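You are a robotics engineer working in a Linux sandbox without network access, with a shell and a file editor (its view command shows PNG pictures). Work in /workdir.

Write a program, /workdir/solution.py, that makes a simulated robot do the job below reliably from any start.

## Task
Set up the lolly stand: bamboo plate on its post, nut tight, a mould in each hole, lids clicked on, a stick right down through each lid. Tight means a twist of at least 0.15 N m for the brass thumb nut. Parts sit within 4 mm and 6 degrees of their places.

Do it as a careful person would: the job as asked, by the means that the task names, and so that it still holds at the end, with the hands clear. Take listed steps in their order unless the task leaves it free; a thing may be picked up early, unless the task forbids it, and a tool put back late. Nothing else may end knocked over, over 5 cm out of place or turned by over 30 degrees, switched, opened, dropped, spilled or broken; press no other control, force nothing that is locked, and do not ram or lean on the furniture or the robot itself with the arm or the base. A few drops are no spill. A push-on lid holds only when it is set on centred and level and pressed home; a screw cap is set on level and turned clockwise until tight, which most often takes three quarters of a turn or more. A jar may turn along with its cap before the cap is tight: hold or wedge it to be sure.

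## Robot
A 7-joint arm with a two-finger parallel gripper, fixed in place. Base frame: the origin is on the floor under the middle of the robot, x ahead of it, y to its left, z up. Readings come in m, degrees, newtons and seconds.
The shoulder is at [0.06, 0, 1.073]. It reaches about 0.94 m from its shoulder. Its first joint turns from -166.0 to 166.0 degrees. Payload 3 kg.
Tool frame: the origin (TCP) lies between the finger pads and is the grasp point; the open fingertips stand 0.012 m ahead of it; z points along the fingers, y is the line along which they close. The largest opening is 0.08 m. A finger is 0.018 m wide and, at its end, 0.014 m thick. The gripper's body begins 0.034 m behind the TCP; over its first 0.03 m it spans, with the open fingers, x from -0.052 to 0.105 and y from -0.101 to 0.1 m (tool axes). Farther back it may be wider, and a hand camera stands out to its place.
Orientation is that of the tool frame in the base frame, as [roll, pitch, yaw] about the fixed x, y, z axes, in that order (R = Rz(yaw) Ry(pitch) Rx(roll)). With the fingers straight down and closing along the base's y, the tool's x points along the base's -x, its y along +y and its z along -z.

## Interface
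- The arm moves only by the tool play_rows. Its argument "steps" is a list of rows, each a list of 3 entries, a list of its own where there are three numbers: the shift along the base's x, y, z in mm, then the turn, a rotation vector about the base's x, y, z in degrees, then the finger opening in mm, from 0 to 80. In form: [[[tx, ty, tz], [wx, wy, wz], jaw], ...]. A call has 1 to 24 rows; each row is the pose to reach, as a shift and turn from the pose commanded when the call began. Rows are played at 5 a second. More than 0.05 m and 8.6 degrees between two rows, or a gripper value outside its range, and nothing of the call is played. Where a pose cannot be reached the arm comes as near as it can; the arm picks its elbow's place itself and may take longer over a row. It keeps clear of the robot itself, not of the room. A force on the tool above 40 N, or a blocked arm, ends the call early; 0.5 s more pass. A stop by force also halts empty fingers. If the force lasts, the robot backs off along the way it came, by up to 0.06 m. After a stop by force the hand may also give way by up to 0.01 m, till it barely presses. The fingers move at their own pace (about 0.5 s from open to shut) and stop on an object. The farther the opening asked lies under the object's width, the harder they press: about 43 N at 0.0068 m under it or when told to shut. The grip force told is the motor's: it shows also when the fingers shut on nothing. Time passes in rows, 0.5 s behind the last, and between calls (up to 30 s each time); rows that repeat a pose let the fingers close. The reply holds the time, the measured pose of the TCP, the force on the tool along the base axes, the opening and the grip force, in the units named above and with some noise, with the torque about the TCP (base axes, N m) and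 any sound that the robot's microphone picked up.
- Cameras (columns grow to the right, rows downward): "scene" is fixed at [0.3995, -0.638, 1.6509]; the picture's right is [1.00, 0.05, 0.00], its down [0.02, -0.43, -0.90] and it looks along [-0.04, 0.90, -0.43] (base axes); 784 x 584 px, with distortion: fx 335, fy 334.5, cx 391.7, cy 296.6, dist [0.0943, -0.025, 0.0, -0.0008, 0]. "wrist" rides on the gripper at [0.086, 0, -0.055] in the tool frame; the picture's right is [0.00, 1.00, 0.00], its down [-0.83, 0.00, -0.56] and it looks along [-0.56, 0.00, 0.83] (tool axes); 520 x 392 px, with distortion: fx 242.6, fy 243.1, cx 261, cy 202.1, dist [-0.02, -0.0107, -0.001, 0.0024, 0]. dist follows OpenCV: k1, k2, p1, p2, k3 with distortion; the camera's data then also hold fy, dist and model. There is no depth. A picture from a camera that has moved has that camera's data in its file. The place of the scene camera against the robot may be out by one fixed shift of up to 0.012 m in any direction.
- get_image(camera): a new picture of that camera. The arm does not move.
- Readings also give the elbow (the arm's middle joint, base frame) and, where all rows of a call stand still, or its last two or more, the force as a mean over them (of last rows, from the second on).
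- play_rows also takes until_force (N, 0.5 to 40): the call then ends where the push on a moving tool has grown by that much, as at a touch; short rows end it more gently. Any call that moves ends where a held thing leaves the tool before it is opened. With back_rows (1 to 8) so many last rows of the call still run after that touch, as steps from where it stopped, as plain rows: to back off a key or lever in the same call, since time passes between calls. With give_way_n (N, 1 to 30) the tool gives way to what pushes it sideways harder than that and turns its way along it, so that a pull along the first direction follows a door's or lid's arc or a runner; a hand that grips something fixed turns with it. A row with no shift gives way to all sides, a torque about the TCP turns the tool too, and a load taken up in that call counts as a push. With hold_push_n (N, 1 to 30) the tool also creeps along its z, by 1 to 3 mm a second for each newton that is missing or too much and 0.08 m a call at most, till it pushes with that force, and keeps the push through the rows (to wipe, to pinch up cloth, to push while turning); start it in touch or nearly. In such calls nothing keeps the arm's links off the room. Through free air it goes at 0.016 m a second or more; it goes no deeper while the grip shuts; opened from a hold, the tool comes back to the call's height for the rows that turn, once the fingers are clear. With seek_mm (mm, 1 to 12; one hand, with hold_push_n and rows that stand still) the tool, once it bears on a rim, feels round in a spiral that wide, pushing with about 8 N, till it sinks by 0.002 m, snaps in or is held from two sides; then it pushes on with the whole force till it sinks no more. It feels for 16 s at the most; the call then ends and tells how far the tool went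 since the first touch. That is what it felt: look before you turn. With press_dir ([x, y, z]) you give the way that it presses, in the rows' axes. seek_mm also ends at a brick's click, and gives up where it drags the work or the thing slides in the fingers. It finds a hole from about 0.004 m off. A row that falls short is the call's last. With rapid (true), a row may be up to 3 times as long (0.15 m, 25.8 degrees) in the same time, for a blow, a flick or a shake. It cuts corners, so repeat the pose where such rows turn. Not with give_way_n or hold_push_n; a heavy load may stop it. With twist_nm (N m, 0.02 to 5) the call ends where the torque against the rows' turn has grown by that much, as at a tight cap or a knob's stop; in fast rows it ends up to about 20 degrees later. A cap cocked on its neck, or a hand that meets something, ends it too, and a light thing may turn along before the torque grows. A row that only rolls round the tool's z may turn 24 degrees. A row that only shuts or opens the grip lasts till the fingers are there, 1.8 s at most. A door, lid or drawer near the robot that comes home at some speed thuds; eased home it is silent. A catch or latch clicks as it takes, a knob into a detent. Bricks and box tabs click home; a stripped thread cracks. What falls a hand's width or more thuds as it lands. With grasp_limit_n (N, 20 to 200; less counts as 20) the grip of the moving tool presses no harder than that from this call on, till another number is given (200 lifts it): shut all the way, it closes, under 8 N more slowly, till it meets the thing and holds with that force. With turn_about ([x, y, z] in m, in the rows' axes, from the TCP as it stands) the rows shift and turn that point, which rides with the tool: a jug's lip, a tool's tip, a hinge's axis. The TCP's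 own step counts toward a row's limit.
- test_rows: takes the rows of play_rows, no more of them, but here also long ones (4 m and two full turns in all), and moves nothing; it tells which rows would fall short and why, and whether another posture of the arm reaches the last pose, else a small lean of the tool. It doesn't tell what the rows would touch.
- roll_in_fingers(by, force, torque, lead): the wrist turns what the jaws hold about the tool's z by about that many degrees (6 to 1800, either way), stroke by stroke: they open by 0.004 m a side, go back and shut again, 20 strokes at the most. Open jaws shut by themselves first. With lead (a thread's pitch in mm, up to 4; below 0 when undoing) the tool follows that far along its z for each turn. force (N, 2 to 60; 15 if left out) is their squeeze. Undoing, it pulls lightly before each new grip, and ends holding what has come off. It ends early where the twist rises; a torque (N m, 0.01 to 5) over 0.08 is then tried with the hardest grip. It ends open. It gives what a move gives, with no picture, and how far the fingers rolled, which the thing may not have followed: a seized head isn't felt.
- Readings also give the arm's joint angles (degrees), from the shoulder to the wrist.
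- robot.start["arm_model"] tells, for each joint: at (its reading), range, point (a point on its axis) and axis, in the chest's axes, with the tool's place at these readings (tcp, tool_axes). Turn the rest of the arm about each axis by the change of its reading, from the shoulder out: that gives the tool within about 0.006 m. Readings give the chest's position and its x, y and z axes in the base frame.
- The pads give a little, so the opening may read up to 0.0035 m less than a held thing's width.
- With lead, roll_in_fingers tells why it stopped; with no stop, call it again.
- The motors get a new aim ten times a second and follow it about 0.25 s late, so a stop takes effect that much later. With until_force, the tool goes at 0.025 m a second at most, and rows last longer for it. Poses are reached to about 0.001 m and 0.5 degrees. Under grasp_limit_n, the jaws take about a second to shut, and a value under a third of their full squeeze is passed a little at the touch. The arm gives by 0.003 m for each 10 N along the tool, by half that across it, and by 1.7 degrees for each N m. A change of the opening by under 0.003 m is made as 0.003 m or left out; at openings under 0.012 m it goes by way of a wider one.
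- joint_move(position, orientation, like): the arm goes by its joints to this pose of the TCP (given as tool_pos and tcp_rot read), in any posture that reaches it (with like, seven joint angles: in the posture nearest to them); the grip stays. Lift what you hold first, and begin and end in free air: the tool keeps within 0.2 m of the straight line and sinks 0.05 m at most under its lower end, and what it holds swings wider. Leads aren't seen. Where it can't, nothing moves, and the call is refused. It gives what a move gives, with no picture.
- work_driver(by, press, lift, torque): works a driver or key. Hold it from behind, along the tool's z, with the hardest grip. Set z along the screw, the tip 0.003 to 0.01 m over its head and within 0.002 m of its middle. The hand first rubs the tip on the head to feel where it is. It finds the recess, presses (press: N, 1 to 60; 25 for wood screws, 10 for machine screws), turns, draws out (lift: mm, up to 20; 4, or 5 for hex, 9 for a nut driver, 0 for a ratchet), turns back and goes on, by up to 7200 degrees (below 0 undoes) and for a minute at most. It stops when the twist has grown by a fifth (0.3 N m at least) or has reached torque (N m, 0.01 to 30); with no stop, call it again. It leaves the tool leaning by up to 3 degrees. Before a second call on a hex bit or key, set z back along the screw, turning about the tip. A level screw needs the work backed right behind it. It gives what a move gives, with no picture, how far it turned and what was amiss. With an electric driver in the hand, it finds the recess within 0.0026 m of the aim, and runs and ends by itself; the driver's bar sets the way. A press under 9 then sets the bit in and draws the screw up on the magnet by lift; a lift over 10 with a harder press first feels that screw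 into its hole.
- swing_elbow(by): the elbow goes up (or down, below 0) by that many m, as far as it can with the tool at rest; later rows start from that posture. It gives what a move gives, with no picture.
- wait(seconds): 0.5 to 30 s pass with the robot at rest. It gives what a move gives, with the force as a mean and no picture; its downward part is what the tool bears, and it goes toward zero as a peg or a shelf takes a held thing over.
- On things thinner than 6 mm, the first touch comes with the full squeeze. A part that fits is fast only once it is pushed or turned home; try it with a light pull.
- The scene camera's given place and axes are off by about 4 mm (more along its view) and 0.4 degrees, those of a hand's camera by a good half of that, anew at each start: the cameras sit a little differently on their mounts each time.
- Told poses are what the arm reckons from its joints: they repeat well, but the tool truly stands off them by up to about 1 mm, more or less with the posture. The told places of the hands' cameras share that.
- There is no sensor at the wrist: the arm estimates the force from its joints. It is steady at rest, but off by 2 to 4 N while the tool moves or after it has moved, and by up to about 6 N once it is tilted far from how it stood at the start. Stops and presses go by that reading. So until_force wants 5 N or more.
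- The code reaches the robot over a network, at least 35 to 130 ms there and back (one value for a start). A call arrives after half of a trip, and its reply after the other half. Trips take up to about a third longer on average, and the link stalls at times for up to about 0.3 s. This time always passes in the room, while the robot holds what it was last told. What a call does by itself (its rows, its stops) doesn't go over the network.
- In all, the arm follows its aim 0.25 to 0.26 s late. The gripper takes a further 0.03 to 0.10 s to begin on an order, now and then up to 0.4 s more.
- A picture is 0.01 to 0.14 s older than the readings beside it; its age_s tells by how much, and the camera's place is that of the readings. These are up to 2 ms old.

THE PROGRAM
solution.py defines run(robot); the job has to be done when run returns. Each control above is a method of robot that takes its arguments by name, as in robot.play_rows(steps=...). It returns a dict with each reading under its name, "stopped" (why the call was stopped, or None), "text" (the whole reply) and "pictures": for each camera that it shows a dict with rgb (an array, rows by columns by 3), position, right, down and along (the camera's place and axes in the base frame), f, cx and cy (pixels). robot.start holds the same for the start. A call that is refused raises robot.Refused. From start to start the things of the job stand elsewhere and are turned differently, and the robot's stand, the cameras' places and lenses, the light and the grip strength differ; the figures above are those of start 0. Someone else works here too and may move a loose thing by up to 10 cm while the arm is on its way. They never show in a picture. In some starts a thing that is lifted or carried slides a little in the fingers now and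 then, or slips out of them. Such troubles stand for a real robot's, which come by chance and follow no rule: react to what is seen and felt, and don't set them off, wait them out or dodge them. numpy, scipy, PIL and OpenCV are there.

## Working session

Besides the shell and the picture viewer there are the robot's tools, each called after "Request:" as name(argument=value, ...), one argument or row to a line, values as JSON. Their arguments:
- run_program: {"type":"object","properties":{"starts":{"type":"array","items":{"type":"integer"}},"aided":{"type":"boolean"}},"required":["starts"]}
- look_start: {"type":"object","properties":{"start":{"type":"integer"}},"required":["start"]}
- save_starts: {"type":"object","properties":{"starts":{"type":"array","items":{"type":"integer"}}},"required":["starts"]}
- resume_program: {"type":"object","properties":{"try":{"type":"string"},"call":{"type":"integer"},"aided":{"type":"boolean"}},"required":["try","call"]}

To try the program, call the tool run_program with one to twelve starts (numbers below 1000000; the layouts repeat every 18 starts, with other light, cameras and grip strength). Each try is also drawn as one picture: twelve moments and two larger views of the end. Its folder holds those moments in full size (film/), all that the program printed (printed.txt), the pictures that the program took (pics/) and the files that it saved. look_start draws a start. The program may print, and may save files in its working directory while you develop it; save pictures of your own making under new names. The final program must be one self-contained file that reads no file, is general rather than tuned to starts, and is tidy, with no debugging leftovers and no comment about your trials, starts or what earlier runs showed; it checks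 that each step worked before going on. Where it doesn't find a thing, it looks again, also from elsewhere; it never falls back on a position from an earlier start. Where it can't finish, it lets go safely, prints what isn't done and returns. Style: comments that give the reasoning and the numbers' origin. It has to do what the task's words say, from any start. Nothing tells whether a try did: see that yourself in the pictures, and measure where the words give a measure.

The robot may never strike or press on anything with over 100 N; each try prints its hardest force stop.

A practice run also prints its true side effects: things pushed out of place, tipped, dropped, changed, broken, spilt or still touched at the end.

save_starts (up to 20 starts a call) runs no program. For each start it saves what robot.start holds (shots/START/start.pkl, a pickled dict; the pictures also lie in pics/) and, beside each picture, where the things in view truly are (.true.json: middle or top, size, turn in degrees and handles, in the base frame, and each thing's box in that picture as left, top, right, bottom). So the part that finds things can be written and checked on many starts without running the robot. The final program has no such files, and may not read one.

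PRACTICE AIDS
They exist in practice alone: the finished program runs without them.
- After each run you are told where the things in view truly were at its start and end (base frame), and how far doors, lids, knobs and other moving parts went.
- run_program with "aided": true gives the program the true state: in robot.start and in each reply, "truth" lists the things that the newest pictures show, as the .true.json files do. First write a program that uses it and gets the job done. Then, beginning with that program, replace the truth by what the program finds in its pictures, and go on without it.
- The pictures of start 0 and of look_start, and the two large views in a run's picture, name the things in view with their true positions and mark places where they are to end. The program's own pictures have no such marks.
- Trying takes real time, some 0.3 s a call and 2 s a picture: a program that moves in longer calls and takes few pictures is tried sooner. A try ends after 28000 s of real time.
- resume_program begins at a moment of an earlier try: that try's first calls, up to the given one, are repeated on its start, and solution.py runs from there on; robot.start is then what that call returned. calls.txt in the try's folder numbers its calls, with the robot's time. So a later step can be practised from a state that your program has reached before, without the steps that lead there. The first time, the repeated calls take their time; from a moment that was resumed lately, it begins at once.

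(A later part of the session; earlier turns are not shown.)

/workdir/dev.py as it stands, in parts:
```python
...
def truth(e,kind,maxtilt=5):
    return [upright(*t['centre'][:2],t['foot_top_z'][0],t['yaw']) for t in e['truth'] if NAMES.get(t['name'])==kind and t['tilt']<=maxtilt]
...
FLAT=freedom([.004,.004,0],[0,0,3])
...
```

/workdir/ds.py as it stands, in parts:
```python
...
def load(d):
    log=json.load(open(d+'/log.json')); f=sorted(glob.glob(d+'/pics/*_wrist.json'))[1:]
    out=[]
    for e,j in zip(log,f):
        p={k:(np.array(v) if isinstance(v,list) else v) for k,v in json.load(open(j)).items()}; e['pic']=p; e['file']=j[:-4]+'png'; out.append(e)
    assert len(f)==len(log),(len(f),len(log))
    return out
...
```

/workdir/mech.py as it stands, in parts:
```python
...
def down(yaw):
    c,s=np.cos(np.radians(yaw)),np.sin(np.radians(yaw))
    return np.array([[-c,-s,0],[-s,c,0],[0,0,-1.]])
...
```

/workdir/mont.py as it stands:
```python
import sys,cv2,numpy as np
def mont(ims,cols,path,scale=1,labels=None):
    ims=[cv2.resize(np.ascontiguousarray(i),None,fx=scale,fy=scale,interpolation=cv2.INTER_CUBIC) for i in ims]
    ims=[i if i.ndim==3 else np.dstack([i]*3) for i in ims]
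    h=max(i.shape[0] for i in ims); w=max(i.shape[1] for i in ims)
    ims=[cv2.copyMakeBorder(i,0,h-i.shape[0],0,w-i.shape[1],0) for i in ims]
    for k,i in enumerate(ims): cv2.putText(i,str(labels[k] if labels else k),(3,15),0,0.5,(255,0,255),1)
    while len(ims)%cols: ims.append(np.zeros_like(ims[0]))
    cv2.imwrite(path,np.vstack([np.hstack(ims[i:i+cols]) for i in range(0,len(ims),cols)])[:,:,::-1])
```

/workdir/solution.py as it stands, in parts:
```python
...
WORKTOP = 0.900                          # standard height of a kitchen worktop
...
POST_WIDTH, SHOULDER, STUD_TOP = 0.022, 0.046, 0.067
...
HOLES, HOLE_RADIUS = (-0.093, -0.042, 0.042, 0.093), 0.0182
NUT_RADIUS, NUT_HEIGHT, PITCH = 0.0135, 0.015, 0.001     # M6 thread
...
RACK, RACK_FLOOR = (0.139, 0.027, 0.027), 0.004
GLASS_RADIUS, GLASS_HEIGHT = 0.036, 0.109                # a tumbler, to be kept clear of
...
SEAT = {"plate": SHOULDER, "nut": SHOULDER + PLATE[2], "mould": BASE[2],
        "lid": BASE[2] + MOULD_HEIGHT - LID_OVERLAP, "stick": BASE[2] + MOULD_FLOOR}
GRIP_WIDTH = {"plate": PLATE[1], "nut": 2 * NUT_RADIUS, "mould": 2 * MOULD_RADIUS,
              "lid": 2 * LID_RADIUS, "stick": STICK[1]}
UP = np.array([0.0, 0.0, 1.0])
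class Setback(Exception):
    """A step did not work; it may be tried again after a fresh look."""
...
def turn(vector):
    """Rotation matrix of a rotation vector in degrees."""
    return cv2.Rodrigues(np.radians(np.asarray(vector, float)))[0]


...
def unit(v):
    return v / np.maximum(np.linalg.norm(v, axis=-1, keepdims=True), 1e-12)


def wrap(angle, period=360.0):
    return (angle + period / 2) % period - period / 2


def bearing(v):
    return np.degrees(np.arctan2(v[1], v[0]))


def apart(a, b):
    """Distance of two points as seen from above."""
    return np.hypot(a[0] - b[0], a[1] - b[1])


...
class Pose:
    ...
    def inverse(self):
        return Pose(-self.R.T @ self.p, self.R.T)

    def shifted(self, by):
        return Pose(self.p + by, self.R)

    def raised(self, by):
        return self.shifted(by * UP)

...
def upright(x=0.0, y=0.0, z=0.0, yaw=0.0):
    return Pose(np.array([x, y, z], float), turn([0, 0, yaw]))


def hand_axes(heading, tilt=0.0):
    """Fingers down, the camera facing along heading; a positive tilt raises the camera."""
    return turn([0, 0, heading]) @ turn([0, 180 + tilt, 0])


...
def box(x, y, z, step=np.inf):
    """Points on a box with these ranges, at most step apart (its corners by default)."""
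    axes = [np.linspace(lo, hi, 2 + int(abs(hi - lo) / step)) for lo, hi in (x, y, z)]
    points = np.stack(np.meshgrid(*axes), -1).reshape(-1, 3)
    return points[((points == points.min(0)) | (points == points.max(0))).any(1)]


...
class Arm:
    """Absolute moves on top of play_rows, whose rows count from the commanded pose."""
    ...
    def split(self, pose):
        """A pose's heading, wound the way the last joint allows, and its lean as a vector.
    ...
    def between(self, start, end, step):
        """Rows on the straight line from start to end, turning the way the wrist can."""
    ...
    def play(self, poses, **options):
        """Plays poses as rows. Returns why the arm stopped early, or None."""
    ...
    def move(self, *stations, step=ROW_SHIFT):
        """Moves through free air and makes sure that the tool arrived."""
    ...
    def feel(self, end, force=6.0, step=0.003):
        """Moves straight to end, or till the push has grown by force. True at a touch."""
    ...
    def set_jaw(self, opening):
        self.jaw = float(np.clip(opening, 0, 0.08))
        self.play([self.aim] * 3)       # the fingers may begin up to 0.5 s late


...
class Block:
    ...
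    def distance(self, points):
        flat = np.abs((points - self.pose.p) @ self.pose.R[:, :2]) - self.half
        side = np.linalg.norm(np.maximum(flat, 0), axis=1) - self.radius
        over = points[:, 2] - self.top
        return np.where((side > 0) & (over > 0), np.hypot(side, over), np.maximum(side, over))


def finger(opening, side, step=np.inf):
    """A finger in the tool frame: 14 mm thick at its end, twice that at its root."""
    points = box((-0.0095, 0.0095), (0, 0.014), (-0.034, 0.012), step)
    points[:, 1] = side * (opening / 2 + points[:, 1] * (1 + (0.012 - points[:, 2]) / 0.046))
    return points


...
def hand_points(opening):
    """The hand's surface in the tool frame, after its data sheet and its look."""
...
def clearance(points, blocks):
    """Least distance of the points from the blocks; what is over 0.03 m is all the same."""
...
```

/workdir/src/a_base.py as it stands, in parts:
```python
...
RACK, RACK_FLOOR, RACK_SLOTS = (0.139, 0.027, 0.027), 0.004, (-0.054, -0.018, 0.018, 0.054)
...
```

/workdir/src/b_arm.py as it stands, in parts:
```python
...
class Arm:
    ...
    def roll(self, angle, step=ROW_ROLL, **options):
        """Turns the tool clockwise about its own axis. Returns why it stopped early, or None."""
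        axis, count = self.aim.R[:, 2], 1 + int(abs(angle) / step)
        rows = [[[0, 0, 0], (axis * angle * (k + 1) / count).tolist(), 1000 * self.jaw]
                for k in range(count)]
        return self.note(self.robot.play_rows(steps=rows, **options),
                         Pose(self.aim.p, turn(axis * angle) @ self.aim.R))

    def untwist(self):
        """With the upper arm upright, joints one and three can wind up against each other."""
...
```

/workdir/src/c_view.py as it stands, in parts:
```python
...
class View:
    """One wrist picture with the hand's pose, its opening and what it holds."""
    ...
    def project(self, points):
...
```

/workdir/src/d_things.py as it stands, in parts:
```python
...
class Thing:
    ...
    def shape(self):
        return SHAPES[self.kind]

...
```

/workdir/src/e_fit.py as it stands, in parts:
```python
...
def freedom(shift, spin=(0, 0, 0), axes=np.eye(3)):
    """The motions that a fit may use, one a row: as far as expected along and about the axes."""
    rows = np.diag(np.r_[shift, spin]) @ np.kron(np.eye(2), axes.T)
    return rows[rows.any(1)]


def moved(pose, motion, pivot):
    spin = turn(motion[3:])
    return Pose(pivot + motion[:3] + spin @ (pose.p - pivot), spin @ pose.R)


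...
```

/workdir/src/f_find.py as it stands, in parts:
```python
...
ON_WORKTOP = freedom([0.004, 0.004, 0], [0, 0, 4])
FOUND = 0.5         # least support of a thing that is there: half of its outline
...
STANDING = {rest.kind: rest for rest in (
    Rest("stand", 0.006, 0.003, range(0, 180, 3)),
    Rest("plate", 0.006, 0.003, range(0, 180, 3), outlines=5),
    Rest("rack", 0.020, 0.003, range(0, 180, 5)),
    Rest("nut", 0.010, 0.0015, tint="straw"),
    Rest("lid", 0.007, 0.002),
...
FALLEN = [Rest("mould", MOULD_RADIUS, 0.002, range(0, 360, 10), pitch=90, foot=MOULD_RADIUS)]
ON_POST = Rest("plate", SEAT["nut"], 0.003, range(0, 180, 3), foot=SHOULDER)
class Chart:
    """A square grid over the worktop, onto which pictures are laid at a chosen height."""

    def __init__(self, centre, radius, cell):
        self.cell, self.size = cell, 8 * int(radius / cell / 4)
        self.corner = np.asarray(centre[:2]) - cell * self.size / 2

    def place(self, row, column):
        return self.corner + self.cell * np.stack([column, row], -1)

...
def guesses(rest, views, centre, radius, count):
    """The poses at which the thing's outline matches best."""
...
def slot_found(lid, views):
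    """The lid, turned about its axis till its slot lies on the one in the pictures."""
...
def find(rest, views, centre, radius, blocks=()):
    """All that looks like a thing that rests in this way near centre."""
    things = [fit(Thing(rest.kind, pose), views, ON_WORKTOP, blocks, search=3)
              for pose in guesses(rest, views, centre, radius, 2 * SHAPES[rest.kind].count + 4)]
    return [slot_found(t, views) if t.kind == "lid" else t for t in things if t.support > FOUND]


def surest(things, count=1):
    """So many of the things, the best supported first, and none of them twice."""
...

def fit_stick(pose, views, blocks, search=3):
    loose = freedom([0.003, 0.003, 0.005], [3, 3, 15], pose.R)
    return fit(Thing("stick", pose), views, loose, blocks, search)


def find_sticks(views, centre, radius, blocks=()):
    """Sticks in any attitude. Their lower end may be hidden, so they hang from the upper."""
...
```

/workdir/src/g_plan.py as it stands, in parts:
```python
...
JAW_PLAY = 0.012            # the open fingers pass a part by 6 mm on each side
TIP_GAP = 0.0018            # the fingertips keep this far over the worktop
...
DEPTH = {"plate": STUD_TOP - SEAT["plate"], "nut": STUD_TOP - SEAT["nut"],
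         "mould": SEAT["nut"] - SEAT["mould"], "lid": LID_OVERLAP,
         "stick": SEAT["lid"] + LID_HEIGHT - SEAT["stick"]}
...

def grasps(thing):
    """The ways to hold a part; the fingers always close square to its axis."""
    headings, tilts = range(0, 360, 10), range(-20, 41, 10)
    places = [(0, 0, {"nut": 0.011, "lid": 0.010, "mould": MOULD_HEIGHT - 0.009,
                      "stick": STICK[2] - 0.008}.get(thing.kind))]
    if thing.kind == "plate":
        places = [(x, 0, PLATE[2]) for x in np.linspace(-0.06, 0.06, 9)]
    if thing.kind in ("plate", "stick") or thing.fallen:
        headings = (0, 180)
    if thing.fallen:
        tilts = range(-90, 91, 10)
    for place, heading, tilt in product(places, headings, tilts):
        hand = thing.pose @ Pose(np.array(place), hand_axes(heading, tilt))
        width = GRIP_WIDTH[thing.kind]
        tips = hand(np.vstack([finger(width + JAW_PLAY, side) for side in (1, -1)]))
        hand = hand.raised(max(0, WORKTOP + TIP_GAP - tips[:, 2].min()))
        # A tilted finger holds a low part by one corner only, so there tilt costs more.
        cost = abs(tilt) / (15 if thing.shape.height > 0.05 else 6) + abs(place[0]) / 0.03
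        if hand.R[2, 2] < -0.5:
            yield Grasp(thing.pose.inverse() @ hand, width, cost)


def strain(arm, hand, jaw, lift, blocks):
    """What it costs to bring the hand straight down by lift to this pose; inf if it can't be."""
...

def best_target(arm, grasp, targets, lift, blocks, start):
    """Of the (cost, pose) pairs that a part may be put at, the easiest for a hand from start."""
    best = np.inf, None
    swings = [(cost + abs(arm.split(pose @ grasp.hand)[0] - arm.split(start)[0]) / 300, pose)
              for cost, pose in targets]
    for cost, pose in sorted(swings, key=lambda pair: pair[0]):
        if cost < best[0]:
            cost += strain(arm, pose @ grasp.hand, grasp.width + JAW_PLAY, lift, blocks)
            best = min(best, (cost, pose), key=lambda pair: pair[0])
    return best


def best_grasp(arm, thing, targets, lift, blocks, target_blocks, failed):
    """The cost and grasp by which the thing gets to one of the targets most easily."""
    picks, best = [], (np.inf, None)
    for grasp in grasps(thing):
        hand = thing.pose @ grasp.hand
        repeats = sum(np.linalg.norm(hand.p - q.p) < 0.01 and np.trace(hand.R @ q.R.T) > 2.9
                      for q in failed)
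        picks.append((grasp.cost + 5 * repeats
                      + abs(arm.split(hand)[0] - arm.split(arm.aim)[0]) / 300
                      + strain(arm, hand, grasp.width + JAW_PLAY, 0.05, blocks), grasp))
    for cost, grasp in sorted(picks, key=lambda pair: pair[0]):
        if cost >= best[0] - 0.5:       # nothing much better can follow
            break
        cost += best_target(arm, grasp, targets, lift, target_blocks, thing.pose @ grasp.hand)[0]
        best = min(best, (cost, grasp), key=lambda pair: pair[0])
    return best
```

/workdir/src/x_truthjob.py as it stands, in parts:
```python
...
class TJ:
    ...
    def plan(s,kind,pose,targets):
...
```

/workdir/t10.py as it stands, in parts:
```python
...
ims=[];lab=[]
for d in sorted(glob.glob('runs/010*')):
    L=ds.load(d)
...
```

```bash
cd /workdir && cat > src/g_bench.py <<'E'
# ---------------------------------------------------------------------------- the bench
class Bench:
    """What is known to stand where."""

    RADIUS = 0.48           # the work area: what an arm covers from one place

    def __init__(self):
        self.centre = None
        self.stand = None       # its pose; what is fitted moves along with it
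        self.fitted = {}        # (kind, place along the stand): yaw on the stand
        self.loose = []         # everything else
        self.vacated = []       # places from which parts were taken, and which are thus free

    def seated(self, kind, x=0.0, yaw=None):
        yaw = self.fitted.get((kind, x), 0.0) if yaw is None else yaw
        return Thing(kind, self.stand @ upright(x, 0, SEAT.get(kind, 0.0), yaw))

    def all_loose(self, kind):
        return [thing for thing in self.loose if thing.kind == kind]

    def blocks(self, but=None):
        built = [self.seated(*key) for key in [("stand", 0.0), *self.fitted] if self.stand]
        return [block for thing in built + self.loose for block in thing.blocks
                if not (but and but.kind == thing.kind and apart(but.middle, thing.middle) < 0.008)]

    def locate_stand(self, views):
        """Finds the stand by its foot or, once that is covered, by the plate."""
        rest = ON_POST if self.fitted else STANDING["stand"]
        poses = guesses(rest, views, self.centre, self.RADIUS, 4)
        poses += [self.seated(rest.kind).pose] if self.stand else []
        before, found = self.stand, []
        for pose in poses:
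            self.stand = pose.raised(-rest.foot)
            thing = Thing(rest.kind, pose)
            found.append(fit(thing, views, ON_WORKTOP, self.blocks(but=thing), search=5))
        best = surest(found)[0]
        self.stand = best.pose.raised(-rest.foot) if best.support > FOUND else before
        return best.support > FOUND

    def candidates(self, kind, known, views, wanted):
        """All that may be a loose thing of this kind, beginning with where such were before."""
        blocks = self.blocks()
        if kind == "stick":
            slots = [rack.pose @ upright(x, 0, RACK_FLOOR, 90)
                     for rack in self.all_loose("rack") for x in RACK_SLOTS]
            things = [fit_stick(pose, views, blocks) for pose in slots + [t.pose for t in known]]
            if sum(t.support > FOUND for t in surest(things, wanted)) < wanted:
                things += find_sticks(views, self.centre, self.RADIUS, blocks)
            return things
        things = [fit(thing, views, ON_WORKTOP, blocks, search=3) for thing in known]
        for rest in [STANDING[kind]] + [rest for rest in FALLEN if rest.kind == kind]:
            things += find(rest, views, self.centre, self.RADIUS, blocks)
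        return [t for t in things if t.support > FOUND and clearance(t.middle[None], blocks) > 0.004]

    def update(self, views, held):
        """Finds everything anew."""
        known, self.loose = self.loose, []
        stand_found = self.locate_stand(views)
        used = [kind for kind, _ in self.fitted] + ([held.kind] if held else [])
        for kind in ("plate", "rack", "lid", "nut", "mould", "stick", "glass"):
            wanted = SHAPES[kind].count - used.count(kind)
            if wanted:
                before = [thing for thing in known if thing.kind == kind]
                self.loose += surest(self.candidates(kind, before, views, wanted), wanted)
        if not stand_found:
            raise Setback("the stand is not to be seen")
E
cat > src/h_hand.py <<'E'
# ---------------------------------------------------------------------------- handling
class Handler:
    """Looks at things, picks them up, carries them and sets them down."""

    HOVER = 0.06            # from this height the camera sees a part whole and unhidden
    HEADROOM = 0.012

    def __init__(self, robot):
        self.robot, self.arm, self.eye, self.bench = robot, Arm(robot), Eye(), Bench()
        self.held = None        # the part in the hand, posed in the tool frame
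        self.grasp = None
        self.misreading = None  # what the camera made of the held part when its place was known
        self.failed = []        # poses of the hand at which a grip did not work

    # ------------------------------------------------------------------------ moving
    def outline(self, hand):
        """Points all over the hand and its load."""
        points = hand_points(round(self.arm.opening, 3) if self.held else self.arm.jaw)
        if self.held:
            low, high = self.held.shape.points.min(0), self.held.shape.points.max(0)
            points = np.vstack([points, self.held.pose(box(*zip(low, high), 0.012))])
        return hand(points)

    def cleared(self, hand):
        """The pose, raised till the hand and its load are clear of all known things."""
        blocks = self.bench.blocks()
        while clearance(self.outline(hand), blocks) < self.HEADROOM:
            hand = hand.raised(0.004)
        return hand

    def cruising(self, hand):
        """The pose at a height that also clears kitchen things as tall as a glass."""
        lowest = self.outline(hand)[:, 2].min()
        return self.cleared(hand.raised(WORKTOP + GLASS_HEIGHT + self.HEADROOM - lowest))

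    def travel(self, goal):
        """Goes up, across and down."""
        start = self.arm.aim
        way = [start] + self.arm.between(start, goal, 0.02)
        height = max(self.cruising(pose).p[2] for pose in way)
        corners = [pose.raised(height - pose.p[2]) for pose in (start, goal)
                   if pose.p[2] < height - 0.003]
        self.arm.move(*corners, goal)

    def rise(self, height):
        pose = self.arm.aim
        self.arm.move(pose.raised(max(0, WORKTOP + height - pose.p[2])))

    # ------------------------------------------------------------------------ looking
    def holds(self, width):
        """Whether the fingers stand at this width; the pads give by up to 3.5 mm."""
        return max(width - 0.004, 0.001) < self.arm.opening < width + 0.0015

    def notice_loss(self):
        lost = self.held is not None and not self.holds(self.grasp.width)
        if lost:
            self.held = None
        return lost

    def look(self):
        if self.notice_loss():
            raise Setback("the part has slipped out of the fingers")
        picture = self.robot.get_image(camera="wrist")["pictures"]["wrist"]
        return View(self.eye, picture, self.arm.pose, self.arm.opening, self.held)

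    def look_from(self, hand):
        self.travel(hand)
        if not self.held and hand.p[2] > WORKTOP + 0.22:    # a joint move may sink by 0.05
            self.arm.untwist()
        return self.look()

    def two_looks(self, hand, height):
        """Pictures from this height, back along the hand's axis, and from 7 cm beside that."""
        back = hand.shifted(hand.R[:, 2] * height / min(hand.R[2, 2], -0.7))
        side = 0.07 * unit(hand.R[:, 1] * [1, 1, 0])
        aside = max(back.shifted(side), back.shifted(-side), key=self.arm.spare_reach)
        aside = max(aside, self.cruising(aside), key=lambda pose: pose.p[2])
        return [self.look_from(aside), self.look_from(self.cleared(back))]

    def measured(self, thing, views, motions):
        """The thing as these close pictures show it."""
        blocks = self.bench.blocks(but=thing)
        seen = fit(thing, views, motions, blocks, search=14)
        if thing.kind == "lid":
            seen = fit(slot_found(seen, views), views, motions, blocks, search=2)
        if seen.support < FOUND:
            raise Setback(f"the {thing.kind} is not where it should be")
        return seen

    def sighted(self, view):
        """The held part as this picture shows it. It can slide, but only along the pads."""
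        thing = replace(self.held, pose=view.hand @ self.held.pose)
        # Mould and stick are seen nearly end on along the tool's x, which is thus left fixed.
        motions = {"plate": freedom([0.003, 0.001, 0.003], [0.5] * 3, view.hand.R),
                   "mould": freedom([0, 0.001, 0.003], axes=view.hand.R),
                   "stick": freedom([0, 0.001, 0.003], [1, 0, 0], thing.pose.R)
                   }.get(thing.kind, freedom([0.003, 0.001, 0.003], axes=view.hand.R))
        seen = fit(thing, [view], motions, search=14, in_hand=True)
        return view.hand.inverse() @ seen.pose if seen.support > FOUND else None

    def follow_load(self, view):
        """Takes note of a slide in the fingers. True if there was one."""
        seen, before = self.sighted(view), self.held.pose
        if seen is None or self.misreading is None:
            return False
        seen = seen.shifted(-self.misreading)
        slid = np.linalg.norm(seen.p - before.p) > 0.0012      # three times the scatter
        if slid or not self.misreading.any():
            self.held = replace(self.held, pose=seen)
        return slid

    # ------------------------------------------------------------------------ gripping
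    def pick(self, thing, grasp):
        arm = self.arm
        arm.jaw = grasp.width + JAW_PLAY
        views = self.two_looks(thing.pose @ grasp.hand, self.HOVER)
        seen = self.measured(thing, views, loosely(thing))
        self.bench.loose[self.bench.loose.index(thing)] = seen
        planned, hand = thing.pose @ grasp.hand, over_worktop(seen.pose @ grasp.hand, arm.jaw)
        if np.abs(self.outline(hand) - self.outline(planned)).max() > 0.012:
            return False        # the plan was made for another pose
        arm.move(hand.raised(arm.aim.p[2] - hand.p[2]))
        self.failed.append(hand)
        if arm.feel(hand, force=8, step=0.005) and arm.pose.p[2] > hand.p[2] + 0.003:
            raise Setback(f"the hand met something on its way to the {thing.kind}")
        arm.set_jaw(0)
        if not self.holds(grasp.width):
            arm.set_jaw(grasp.width + JAW_PLAY)
            raise Setback(f"the fingers missed the {thing.kind}")
        self.failed.pop()
        self.bench.loose.remove(seen)
        if thing.kind != "stick":
            self.bench.vacated.append(seen.middle)
        self.held = Thing(thing.kind, arm.aim.inverse() @ seen.pose)
        self.grasp = replace(grasp, hand=self.held.pose.inverse())
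        self.misreading = np.zeros(3)
        if thing.kind in ("nut", "mould", "lid"):       # round edges mislead from so near
            sight = self.sighted(self.look())
            self.misreading = sight and sight.p - self.held.pose.p
        if thing.kind == "stick" and not seen.fallen:
            arm.move(arm.aim.shifted(RACK[2] * seen.pose.R[:, 2]))
        return True

    def lower(self, target):
        """Lowers the held part by feel. Returns how far over the target it came to bear."""
        end = target @ self.held.pose.inverse()
        self.arm.feel(end.raised(-0.007), step=0.004)
        if self.notice_loss():
            raise Setback("the part has slipped out of the fingers")
        return self.arm.pose.p[2] - end.p[2]

    def release(self):
        self.held = None
        self.arm.set_jaw(self.grasp.width + JAW_PLAY)
        self.arm.move(self.arm.aim.raised(0.03), step=0.015)

    def free_places(self, thing):
        """Upright poses for a thing on the worktop, each with a cost for close neighbours."""
        blocks = self.bench.blocks(but=thing)
        rooms = [(min(block.distance(np.r_[p[:2], WORKTOP][None])[0] for block in blocks), p)
                 for p in self.bench.vacated]
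        return [(0.1 / room, upright(*p[:2], WORKTOP, yaw))
                for room, p in sorted(rooms, key=lambda pair: -pair[0])[:3] if room > 0.035
                for yaw in range(0, 360, 20)]

    def put_down(self):
        """Stands the held part on a free place of the worktop."""
        kind = self.held.kind
        _, target = best_target(self.arm, self.grasp, self.free_places(None), 0.03,
                                self.bench.blocks(), self.arm.aim)
        if target is None:
            raise Setback(f"there is no room to put the {kind} down")
        self.travel((target @ self.held.pose.inverse()).raised(0.02))
        self.lower(target)
        self.bench.loose.append(Thing(kind, target, 1.0))
        self.release()
E
cat > src/h_job.py <<'E'
# ---------------------------------------------------------------------------- the job
class Job(Handler):
    """The steps of the assembly, each with its check."""

    ATTEMPTS = 6
    RECEIVER = {"plate": "stand", "nut": "plate", "mould": "plate", "lid": "mould", "stick": "lid"}
    # The task asks for 0.15 N m. The arm only estimates its torque, hence the margins; at
    # about 0.35 N m the whole stand begins to turn on the worktop.
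    RUNNING_TWIST, PROOF_TWIST = 0.26, 0.22
    LID_PUSH = 30           # push fits take up to 24 N

    def __init__(self, robot):
        super().__init__(robot)
        self.surveys = 0
        self.steps = [("plate", 0.0), ("nut", 0.0), *product(("mould", "lid", "stick"), HOLES)]

    # ------------------------------------------------------------------------ getting to know
    def calibrate(self, plate):
        """Fits the camera's mounting to pictures of the plate from all round. True if it fits."""
        out, sure = bearing(plate.pose.p - self.arm.shoulder), 0.8
        view = self.look_from(Pose(plate.pose.p + 0.3 * UP, hand_axes(out)))
        plate = fit(plate, [view], ON_WORKTOP, search=14)
        if plate.support < sure:
            return False
        views = [self.look_from(Pose(plate.pose.p + 0.16 * UP, hand_axes(out + swing)))
                 for swing in (180, 90, 0, -70)]
        for _ in range(2):
            plate = fit(plate, views, ON_WORKTOP, eye=self.eye)
        if plate.support < sure:
            self.eye.mount = upright()
            return False
        # The plate lies at the front of the work area.
        self.bench.centre = plate.pose.p + 0.12 * turn([0, 0, out])[:, 0]
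        return True

    def find_work(self):
        """Looks round from high up for the plate, first steeply and then farther afield."""
        spot = np.r_[self.arm.aim.p[:2], WORKTOP + 0.35]
        out = bearing(spot - self.arm.shoulder)
        self.arm.jaw = 0.08
        for tilt, swing in product((0, -25, 10), (0, 55, -55, 110, -100)):
            view = self.look_from(Pose(spot, hand_axes(out + swing, tilt)))
            for plate in surest(find(STANDING["plate"], [view], spot, 0.7)):
                if plate.support > 0.85 and self.calibrate(plate):
                    return
        raise Setback("the plate is not to be seen")

    def survey(self):
        """Looks over the work area along two arcs, each time from other places."""
        self.notice_loss()
        self.arm.move(max(self.arm.aim, self.cruising(self.arm.aim), key=lambda pose: pose.p[2]))
        if not self.held:
            self.arm.jaw = 0.08
        shoulder, centre = self.arm.shoulder, self.bench.centre
        out, reach = bearing(centre - shoulder), apart(centre, shoulder)
        skew = (0, 25, -25)[self.surveys % 3]
        self.surveys += 1
        stations = [(reach - 0.12, a) for a in (-26, 0, 26)]
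        stations += [(min(reach + 0.09, 0.71), a) for a in (30, 15, 0, -15, -30)]
        views = [self.look_from(upright(*shoulder[:2], WORKTOP + 0.27, out + angle)
                                @ Pose(np.array([radius, 0, 0]), hand_axes(skew, 12)))
                 for radius, angle in stations]
        self.bench.update(views, self.held)

    # ------------------------------------------------------------------------ one part
    def targets(self, kind, x):
        """The (cost, pose) pairs in which a part is right at its seat."""
        slot = self.bench.fitted.get(("lid", x), 0.0)
        yaws = {"plate": (0, 180), "stick": (slot, slot + 180),
                "lid": (90, 270)}.get(kind, range(0, 360, 10))      # slots across the plate
        return [(0.0, self.bench.seated(kind, x, yaw).pose) for yaw in yaws]

    def choose(self, kind, targets_of, lift):
        """The loose part of this kind and the grasp that get to a target most easily."""
        best = np.inf, None, None
        for thing in self.bench.all_loose(kind):
            blocks = self.bench.blocks(but=thing)
            cost, grasp = best_grasp(self.arm, thing, targets_of(thing), lift, blocks, self.failed)
            cost += 30 * max(0, 0.65 - thing.support)       # doubtful finds come last
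            best = min(best, (cost, thing, grasp), key=lambda plan: plan[0])
        return best[1:]

    def fetch(self, kind, x):
        """Picks a part up for this seat. One that lies awkwardly is first stood up elsewhere."""
        if not self.bench.all_loose(kind):
            raise Setback(f"no loose {kind} is to be seen")
        for _ in range(4):
            thing, grasp = self.choose(kind, lambda t: [] if t.fallen else self.targets(kind, x),
                                       DEPTH[kind] + 0.008)
            if thing:
                if self.pick(thing, grasp):
                    return
                continue
            thing, grasp = self.choose(kind, self.free_places, 0.03)
            if thing is None:
                break
            if self.pick(thing, grasp):
                self.put_down()
        raise Setback(f"no {kind} can be gripped")

    def align(self, kind, x, views):
        """Measures what takes the part, and lets the stand's known pose follow it."""
        bench, receiver = self.bench, self.RECEIVER[kind]
        expected = bench.seated(receiver, x if SHAPES[receiver].count > 1 else 0.0)
        seen = self.measured(expected, views, ON_WORKTOP).pose
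        bench.stand = bench.stand.shifted(seen.p - expected.pose.p)
        if receiver in ("stand", "plate"):
            bench.stand = Pose(bench.stand.p, seen.R)
        elif receiver == "lid":
            bench.fitted["lid", x] = seen.yaw - bench.stand.yaw

    def insert(self, kind, x):
        """Brings the held part to its seat and lets go of it there."""
        def aimed():
            pose = best_target(arm, self.grasp, self.targets(kind, x), mouth,
                               self.bench.blocks(), arm.aim)[1]
            if pose is None:
                self.put_down()
                raise Setback("the seat cannot be reached with this grip")
            return pose

        arm, mouth = self.arm, DEPTH[kind] + 0.006
        views = self.two_looks(aimed() @ self.grasp.hand, DEPTH[kind] + 0.05)
        self.follow_load(views[-1])
        self.align(kind, x, views)
        target = aimed()
        for _ in range(3):
            over = (target @ self.held.pose.inverse()).raised(mouth)
            arm.move(over.raised(max(0, arm.aim.p[2] - over.p[2])), over, step=0.02)
            if not self.follow_load(self.look()):
                break
        arm.sounds = ""
        # The nut comes to bear on the thread, 6 mm over its seat.
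        if self.lower(target) > (0.0095 if kind == "nut" else 0.0045):
            self.feel_in(kind, target)
        if kind == "nut":
            self.start_thread(target)
        elif kind == "lid":
            self.push(self.LID_PUSH)
        self.release()

    def feel_in(self, kind, target):
        """Searches for the opening with a part that has come to bear too high."""
        arm = self.arm
        if kind != "stick":
            arm.play([arm.aim] * 3, hold_push_n=8, seek_mm=4, press_dir=[0, 0, -1])
            arm.aim = arm.pose
            return
        # Rubbing would swivel a stick in the fingers, so it taps along the slot instead.
        for offset in ([0.003, 0], [-0.003, 0], [0, 0.002], [0, -0.002], [0.006, 0], [-0.006, 0]):
            if (arm.pose @ self.held.pose).p[2] < target.p[2] + DEPTH[kind] - 0.015:
                return
            beside = target @ upright(*offset)
            over = (beside @ self.held.pose.inverse()).raised(DEPTH[kind] + 0.008)
            arm.move(arm.aim.raised(0.006), over)
            self.lower(beside)
        raise Setback("the stick does not find the slot")

    def push(self, force):
        """Pushes straight down and eases off again. The arm gives 3 mm for each 10 N."""
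        rest = self.arm.aim
        self.arm.feel(rest.raised(-0.0006 * force), force, step=0.002)
        self.arm.play(self.arm.between(self.arm.aim, rest, 0.01))

    def start_thread(self, target):
        """Gives the nut a first eighth of a turn about the stud, however it is held."""
        pivot, hand = target.p, self.arm.aim
        poses = [moved(hand, np.r_[0, 0, 0, -angle * UP], pivot) for angle in range(7, 50, 7)]
        blocks = self.bench.blocks()
        self.arm.play(list(takewhile(
            lambda pose: strain(self.arm, pose, self.grasp.width + JAW_PLAY, 0.03, blocks) < np.inf,
            poses)))

    def free_arc(self, nut, jaw):
        """The heading at which the hand's longest free turn about the nut begins, and its span."""
        middle = bearing(nut.middle - self.arm.shoulder) - np.mean(self.arm.roll_range)
        headings = middle + np.arange(150, -151, -10)
        blocks = [b for b in self.bench.blocks(but=nut) if b.top > WORKTOP + STUD_TOP + 0.002]
        runs, _ = ndimage.label([
            clearance(Pose(nut.pose(0.014 * UP), hand_axes(heading))(hand_points(jaw)), blocks) > 0.004
            for heading in headings])
        if not runs.any():
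            raise Setback("there is no room to turn the nut")
        free = headings[runs == np.bincount(runs[runs > 0]).argmax()]
        return free[0], max(free[0] - free[-1], 10)

    def tighten(self, seen):
        """Runs the nut down stroke by stroke, till a slow stroke too is stopped by its twist."""
        arm, nut = self.arm, self.bench.seated("nut")
        arm.jaw = jaw = GRIP_WIDTH["nut"] + JAW_PLAY
        heading, span = self.free_arc(nut, jaw)
        # At home the fingertips, 12 mm ahead of the grip, stay 2 mm over the plate.
        home = Pose(np.r_[seen.middle[:2], nut.pose.p[2] + 0.014], hand_axes(heading))
        left, stopped = np.clip(seen.pose.p[2] - nut.pose.p[2], 0, 0.006), False
        self.travel(home.raised(0.03))
        for _ in range(4 + int(8 * 360 / span)):        # the thread is about six turns long
            arm.move(home.raised(left), step=0.01)
            arm.set_jaw(0)
            if not self.holds(GRIP_WIDTH["nut"]):
                arm.set_jaw(jaw)
                raise Setback("the fingers missed the nut")
            proving = stopped
            stopped = (arm.roll(min(span, 40), 2, twist_nm=self.PROOF_TWIST) if proving
                       else arm.roll(span, twist_nm=self.RUNNING_TWIST))
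            arm.set_jaw(jaw)
            if proving and stopped and "torque" in stopped:
                return
            turned = heading - arm.split(arm.aim)[0]
            arm.roll(-turned)
            left = max(0, left - PITCH * turned / 360)
        raise Setback("the nut does not get tight")

    def above(self, part, jaw):
        """The handiest pose of the hand with its fingertips on top of a seated part."""
        top, blocks = part.pose(UP * (part.shape.height + 0.012)), self.bench.blocks(but=part)
        now = self.arm.split(self.arm.aim)[0]
        poses = [(tilt / 10 + abs(swing) / 90, Pose(top, hand_axes(now + swing, tilt)))
                 for tilt in (0, 15, 30) for swing in range(-180, 180, 30)]
        return min(poses, key=lambda pair: pair[0] + strain(self.arm, pair[1], jaw, 0.02, blocks))[1]

    def inspect(self, kind, x):
        """The part on its seat as seen from two sides, and whether it is home."""
        part = Thing(kind, self.targets(kind, x)[0][1])
        self.arm.jaw = 0.08
        views = self.two_looks(self.above(part, 0.08), 0.035)
        if kind == "nut":
            self.align(kind, x, views)      # tightening may have turned the stand
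            part = self.bench.seated(kind)
        seen = self.measured(part, views, freedom([0.002, 0.002, 0.004], [2, 2, 4]))
        # The task allows 4 mm and 6 degrees; a quarter of that is left for the measuring.
        return seen, np.linalg.norm(seen.middle - part.middle) < 0.003 and seen.pose.lean < 4.5

    def press(self, part):
        """Presses a part home with the fingertips: shut on a lid or stick, else astride."""
        self.arm.jaw = 0.0 if part.kind in ("lid", "stick") else 0.02
        hand = self.above(part, self.arm.jaw)
        self.travel(hand.raised(0.015))
        if self.arm.feel(hand.raised(-DEPTH[part.kind])) and part.kind == "lid":
            self.push(self.LID_PUSH)
        self.arm.move(hand.raised(0.015))

    def secure(self, kind, x):
        """Makes sure that the part on this seat is home and fast."""
        seen, home = self.inspect(kind, x)
        if kind == "nut":
            self.tighten(seen)
            seen, home = self.inspect(kind, x)
        elif not home or (kind == "lid" and "snap" not in self.arm.sounds):
            self.press(seen)
            seen, home = self.inspect(kind, x)
        if not home:
            raise Setback(f"the {kind} is not home")
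        self.bench.fitted[kind, x] = seen.pose.yaw - self.bench.stand.yaw if kind != "plate" else 0.0

    def sits(self, kind, x):
        """Whether a part is on this seat already: one that slipped may have fallen into place."""
        with suppress(Setback):
            return bool(self.inspect(kind, x))
        return False

    def mount(self, kind, x):
        for attempt in range(self.ATTEMPTS):
            try:
                if attempt or self.bench.stand is None:
                    self.survey()
                if self.held or not (attempt and self.sits(kind, x)):
                    if not self.held:
                        self.fetch(kind, x)
                    self.insert(kind, x)
                self.secure(kind, x)
                return
            except (Setback, self.robot.Refused) as setback:
                print(f"Setback with a {kind}: {setback}")
        raise Setback(f"a {kind} could not be fitted")

    # ------------------------------------------------------------------------ the whole
    def assemble(self):
        self.find_work()
        for kind, x in self.steps:
            self.mount(kind, x)

    def withdraw(self):
        """Sets down what is still in the hand and takes the hand clear."""
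        self.notice_loss()
        if self.held:
            self.put_down()
        self.rise(0.25)


def run(robot):
    job = Job(robot)
    for stage in (job.assemble, job.withdraw):
        try:
            stage()
        except (Setback, robot.Refused) as setback:
            print(f"Giving up: {setback}")
    missing = [kind for kind, x in job.steps if (kind, x) not in job.bench.fitted]
    print("Not done: " + ", ".join(missing) if missing else "The lolly stand is set up.")
E
python - <<'E'
p='/workdir/src/g_plan.py'; s=open(p).read()
s=s.replace('''def grasps(thing):''','''def over_worktop(hand, jaw):
    """The pose, raised if need be so that the fingertips keep off the worktop."""
    tips = hand(np.vstack([finger(jaw, side) for side in (1, -1)]))
    return hand.raised(max(0, WORKTOP + TIP_GAP - tips[:, 2].min()))


def grasps(thing):''')
s=s.replace('''        hand = thing.pose @ Pose(np.array(place), hand_axes(heading, tilt))
        width = GRIP_WIDTH[thing.kind]
        tips = hand(np.vstack([finger(width + JAW_PLAY, side) for side in (1, -1)]))
        hand = hand.raised(max(0, WORKTOP + TIP_GAP - tips[:, 2].min()))
''','''        width = GRIP_WIDTH[thing.kind]
        hand = over_worktop(thing.pose @ Pose(np.array(place), hand_axes(heading, tilt)),
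                            width + JAW_PLAY)
''')
s=s.replace("lift, blocks, target_blocks, failed)","lift, blocks, failed)").replace("lift, target_blocks,","lift, blocks,")
open(p,'w').write(s)
p='/workdir/src/f_find.py'; s=open(p).read()
s=s.replace('''def fit_stick(pose, views, blocks, search=3):
    loose = freedom([0.003, 0.003, 0.005], [3, 3, 15], pose.R)
    return fit(Thing("stick", pose), views, loose, blocks, search)
''','''def loosely(thing):
    """The motions by which a loose thing may be off its known pose."""
    if thing.kind != "stick":
        return ON_WORKTOP
    if thing.fallen:
        return freedom([0.003, 0.003, 0.005], [3, 3, 15], thing.pose.R)
    return freedom([0.003, 0.003, 0], [1, 1, 0])        # its slot keeps its height and yaw


def fit_stick(pose, views, blocks):
    stick = Thing("stick", pose)
    return fit(stick, views, loosely(stick), blocks, search=4)
''')
open(p,'w').write(s)
E
cat > build.py <<'E'
import glob,sys
files=sorted(glob.glob('/workdir/src/[a-h]_*.py'))+['/workdir/src/x_%s.py'%n for n in sys.argv[1:]]
open('/workdir/solution.py','w').write('\n\n\n'.join(open(f).read().strip('\n') for f in files)+'\n')
compile(open('/workdir/solution.py').read(),'solution.py','exec')
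E
cat > t11.py <<'E'
from dev import *
import time
cv2.setNumThreads(1)
for d in sorted(glob.glob('runs/010*'))[int(sys.argv[1])::2]:
    L=ds.load(d)
    if len(L)<20: continue
    eye=Eye(); V=[view(e,eye) for e in L]; pl=truth(L[5],'plate')[0]; t=Thing('plate',pl)
    for k in range(2): t=fit(t,V[4:8],FLAT,eye=eye)
    B=Bench(); B.centre=pl.p+.12*unit(pl.p*[1,1,0]); t0=time.time(); B.update(V[8:16],None)
    def rep(f):
        T=[q for e in L for q in truth(e,f.kind)]
        if not T: return '%s %.2f'%(f.kind[:2],f.support)
        q=min(T,key=lambda q:apart(q.p,f.pose.p))
        return '%s %.2f/%.0f'%(f.kind[:2],f.support,1000*np.linalg.norm(f.middle-Thing(f.kind,q).middle))+('y%.0f'%wrap(f.pose.yaw-q.yaw-90,180) if f.kind=='lid' else '')+('F' if f.fallen else '')
    print(d[9:],'%.0fs'%(time.time()-t0),rep(B.seated('stand')),*[rep(f) for f in B.loose],flush=True)
E
export OMP_NUM_THREADS=1; python t11.py 0 > o0.txt 2>&1 & python t11.py 1 > o1.txt 2>&1; wait; cat o0.txt o1.txt
```

```text
start0 13s st 0.00/1 pl 0.99/1 ra 0.83 li 0.79/0y-89 li 0.78/1y-88 li 0.78/1y-86 li 0.78/1y88 nu 0.86/1 mo 0.83/1 mo 0.82/1 mo 0.79/0 mo 0.78/1 st 0.77/1 st 0.73/1 st 0.71/1 st 0.71/1 gl 0.78/1
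start12 16s st 0.00/1 pl 0.98/2 ra 0.87 li 0.80/2y85 li 0.78/1y83 li 0.74/1y-88 li 0.73/1y84 nu 0.93/1 mo 0.83/1 mo 0.82/1 mo 0.76/1 mo 0.74/1 st 0.90/210F st 0.76/3 st 0.61/246F st 0.61/1 gl 0.72/1
start14 13s st 0.00/1 pl 0.97/1 ra 0.82 li 0.81/2y80 li 0.80/2y85 li 0.80/2y88 li 0.78/2y90 nu 0.90/2 mo 0.86/1 mo 0.81/0 mo 0.81/1 mo 0.79/2 st 0.79/1 st 0.68/2 st 0.66/1 st 0.63/1 gl 0.82/1
start4 13s st 0.00/1 pl 0.98/0 ra 0.88 li 0.84/0y-90 li 0.80/0y-89 li 0.79/1y84 li 0.77/1y-90 nu 0.92/1 mo 0.82/0 mo 0.80/1 mo 0.80/0 mo 0.78/1 st 0.72/0 st 0.69/0 st 0.61/1 st 0.50/1 gl 0.78/1
start8 12s st 0.00/1 pl 0.97/1 ra 0.82 li 0.84/0y87 li 0.84/1y-87 li 0.81/1y-89 li 0.80/1y86 nu 0.88/1 mo 0.84/1 mo 0.82/1 mo 0.82/0 mo 0.79/1 st 0.80/1 st 0.77/1 st 0.66/1 st 0.64/1 gl 0.82/1
start11 13s st 0.00/2 pl 0.99/1 ra 0.82 li 0.85/1y-87 li 0.83/1y88 li 0.81/1y87 li 0.79/2y88 nu 0.93/1 mo 0.80/2 mo 0.79/2 mo 0.79/1 mo 0.78/1 st 0.74/2 st 0.74/2 st 0.72/2 st 0.69/3 gl 0.80/2
start13 11s st 0.00/1 pl 0.98/1 ra 0.91 li 0.83/1y85 li 0.82/1y-84 li 0.78/1y-87 li 0.74/1y-85 nu 0.94/1 mo 0.81/1 mo 0.80/2 mo 0.79/1 mo 0.76/1 st 0.59/2 st 0.59/2 st 0.58/2 st 0.53/1 gl 0.73/1
start16 13s st 0.00/0 pl 0.98/0 ra 0.89 li 0.81/1y88 li 0.79/1y-86 li 0.79/1y-90 li 0.78/0y87 nu 0.91/1 mo 0.83/0 mo 0.78/1 mo 0.78/0 mo 0.59/0 st 0.77/1 st 0.69/1 st 0.66/0 st 0.55/1 gl 0.73/1
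start5 14s st 0.00/2 pl 0.99/2 ra 0.84 li 0.81/2y87 li 0.79/2y84 li 0.79/1y89 li 0.79/1y-89 nu 0.93/2 mo 0.83/3 mo 0.76/2 mo 0.73/3 mo 0.67/460F st 0.83/2 st 0.82/1 st 0.82/2 st 0.82/2 gl 0.77/560
start7 14s st 0.00/1 pl 0.98/1 ra 0.89 li 0.82/1y87 li 0.81/1y-84 li 0.79/1y90 li 0.78/1y-89 nu 0.92/1 mo 0.87/1 mo 0.83/2 mo 0.83/1 mo 0.80/2 st 0.79/2 st 0.73/1 st 0.63/1 st 0.56/2 gl 0.79/1
start9 12s st 0.00/1 pl 0.97/1 ra 0.85 li 0.80/0y-85 li 0.78/1y85 li 0.78/1y-87 li 0.78/2y-88 nu 0.95/0 mo 0.90/1 mo 0.83/2 mo 0.82/1 mo 0.79/0 st 0.79/2 st 0.78/1 st 0.67/2 st 0.59/2 gl 0.81/1
```

```bash
cd /workdir && cat > t12.py <<'E'
from dev import *
ims=[]
def draw(v,things,col=(255,0,0)):
    im=np.clip(v.rgb*190,0,255).astype(np.uint8)
    for t in things:
        for c in t.shape.contours[:1]: cv2.polylines(im,[cv2.convexHull(np.int32(np.clip(v.project(t.pose(c.points)),-2000,2000)))],True,(255,0,0) if t.fallen else (0,0,255))
    return im
for d,show in (('runs/010_start12',(8,11,12,15)),('runs/010_start5',(10,11,12,15))):
    L=ds.load(d)
    eye=Eye(); V=[view(e,eye) for e in L]; pl=truth(L[5],'plate')[0]; t=Thing('plate',pl)
    for k in range(2): t=fit(t,V[4:8],FLAT,eye=eye)
    B=Bench(); B.centre=pl.p+.12*unit(pl.p*[1,1,0]); B.update(V[8:16],None)
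    ims+=[draw(V[i],B.loose) for i in show]
    for k in ('glass','mould'): print(k,[(round(t.support,2),t.pose.p[:2]) for t in surest(find(STANDING[k],V[8:16],B.centre,.48),8)])
    M=surest([Thing('mould',q) for e in L for q in truth(e,'mould')],4); print([(fit(m,V[8:16],ON_WORKTOP,(),3).support,m.pose.p[:2]) for m in M],B.centre)
mont(ims,4,'v/m.png',.92)
E
python t12.py
```

```text
glass [(np.float64(0.72), array([0.45, 0.6 ])), (np.float64(0.56), array([0.34, 0.92])), (np.float64(0.52), array([0.16, 0.85]))]
mould [(np.float64(0.83), array([0.16, 0.53])), (np.float64(0.82), array([0.08, 0.62])), (np.float64(0.76), array([0.25, 0.65])), (np.float64(0.74), array([0.19, 0.6 ]))]
[(np.float64(0.7358490566037735), array([0.19, 0.6 ])), (np.float64(0.8196392785571143), array([0.16, 0.53])), (np.float64(0.7456896551724138), array([0.25, 0.65])), (np.float64(0.8228438228438228), array([0.08, 0.62]))] [0.3  0.48 0.9 ]
glass [(np.float64(0.77), array([0.11, 0.45])), (np.float64(0.7), array([0.31, 0.96])), (np.float64(0.64), array([0.59, 0.75]))]
mould [(np.float64(0.83), array([0.39, 0.81])), (np.float64(0.76), array([0.29, 0.69])), (np.float64(0.73), array([0.24, 0.74])), (np.float64(0.64), array([0.19, 0.81]))]
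[(np.float64(0.7606635071090048), array([0.29, 0.69])), (np.float64(0.6470588235294118), array([0.19, 0.81])), (np.float64(0.7338129496402878), array([0.25, 0.74])), (np.float64(0.837696335078534), array([0.4 , 0.81]))] [0.49 0.61 0.9 ]
```

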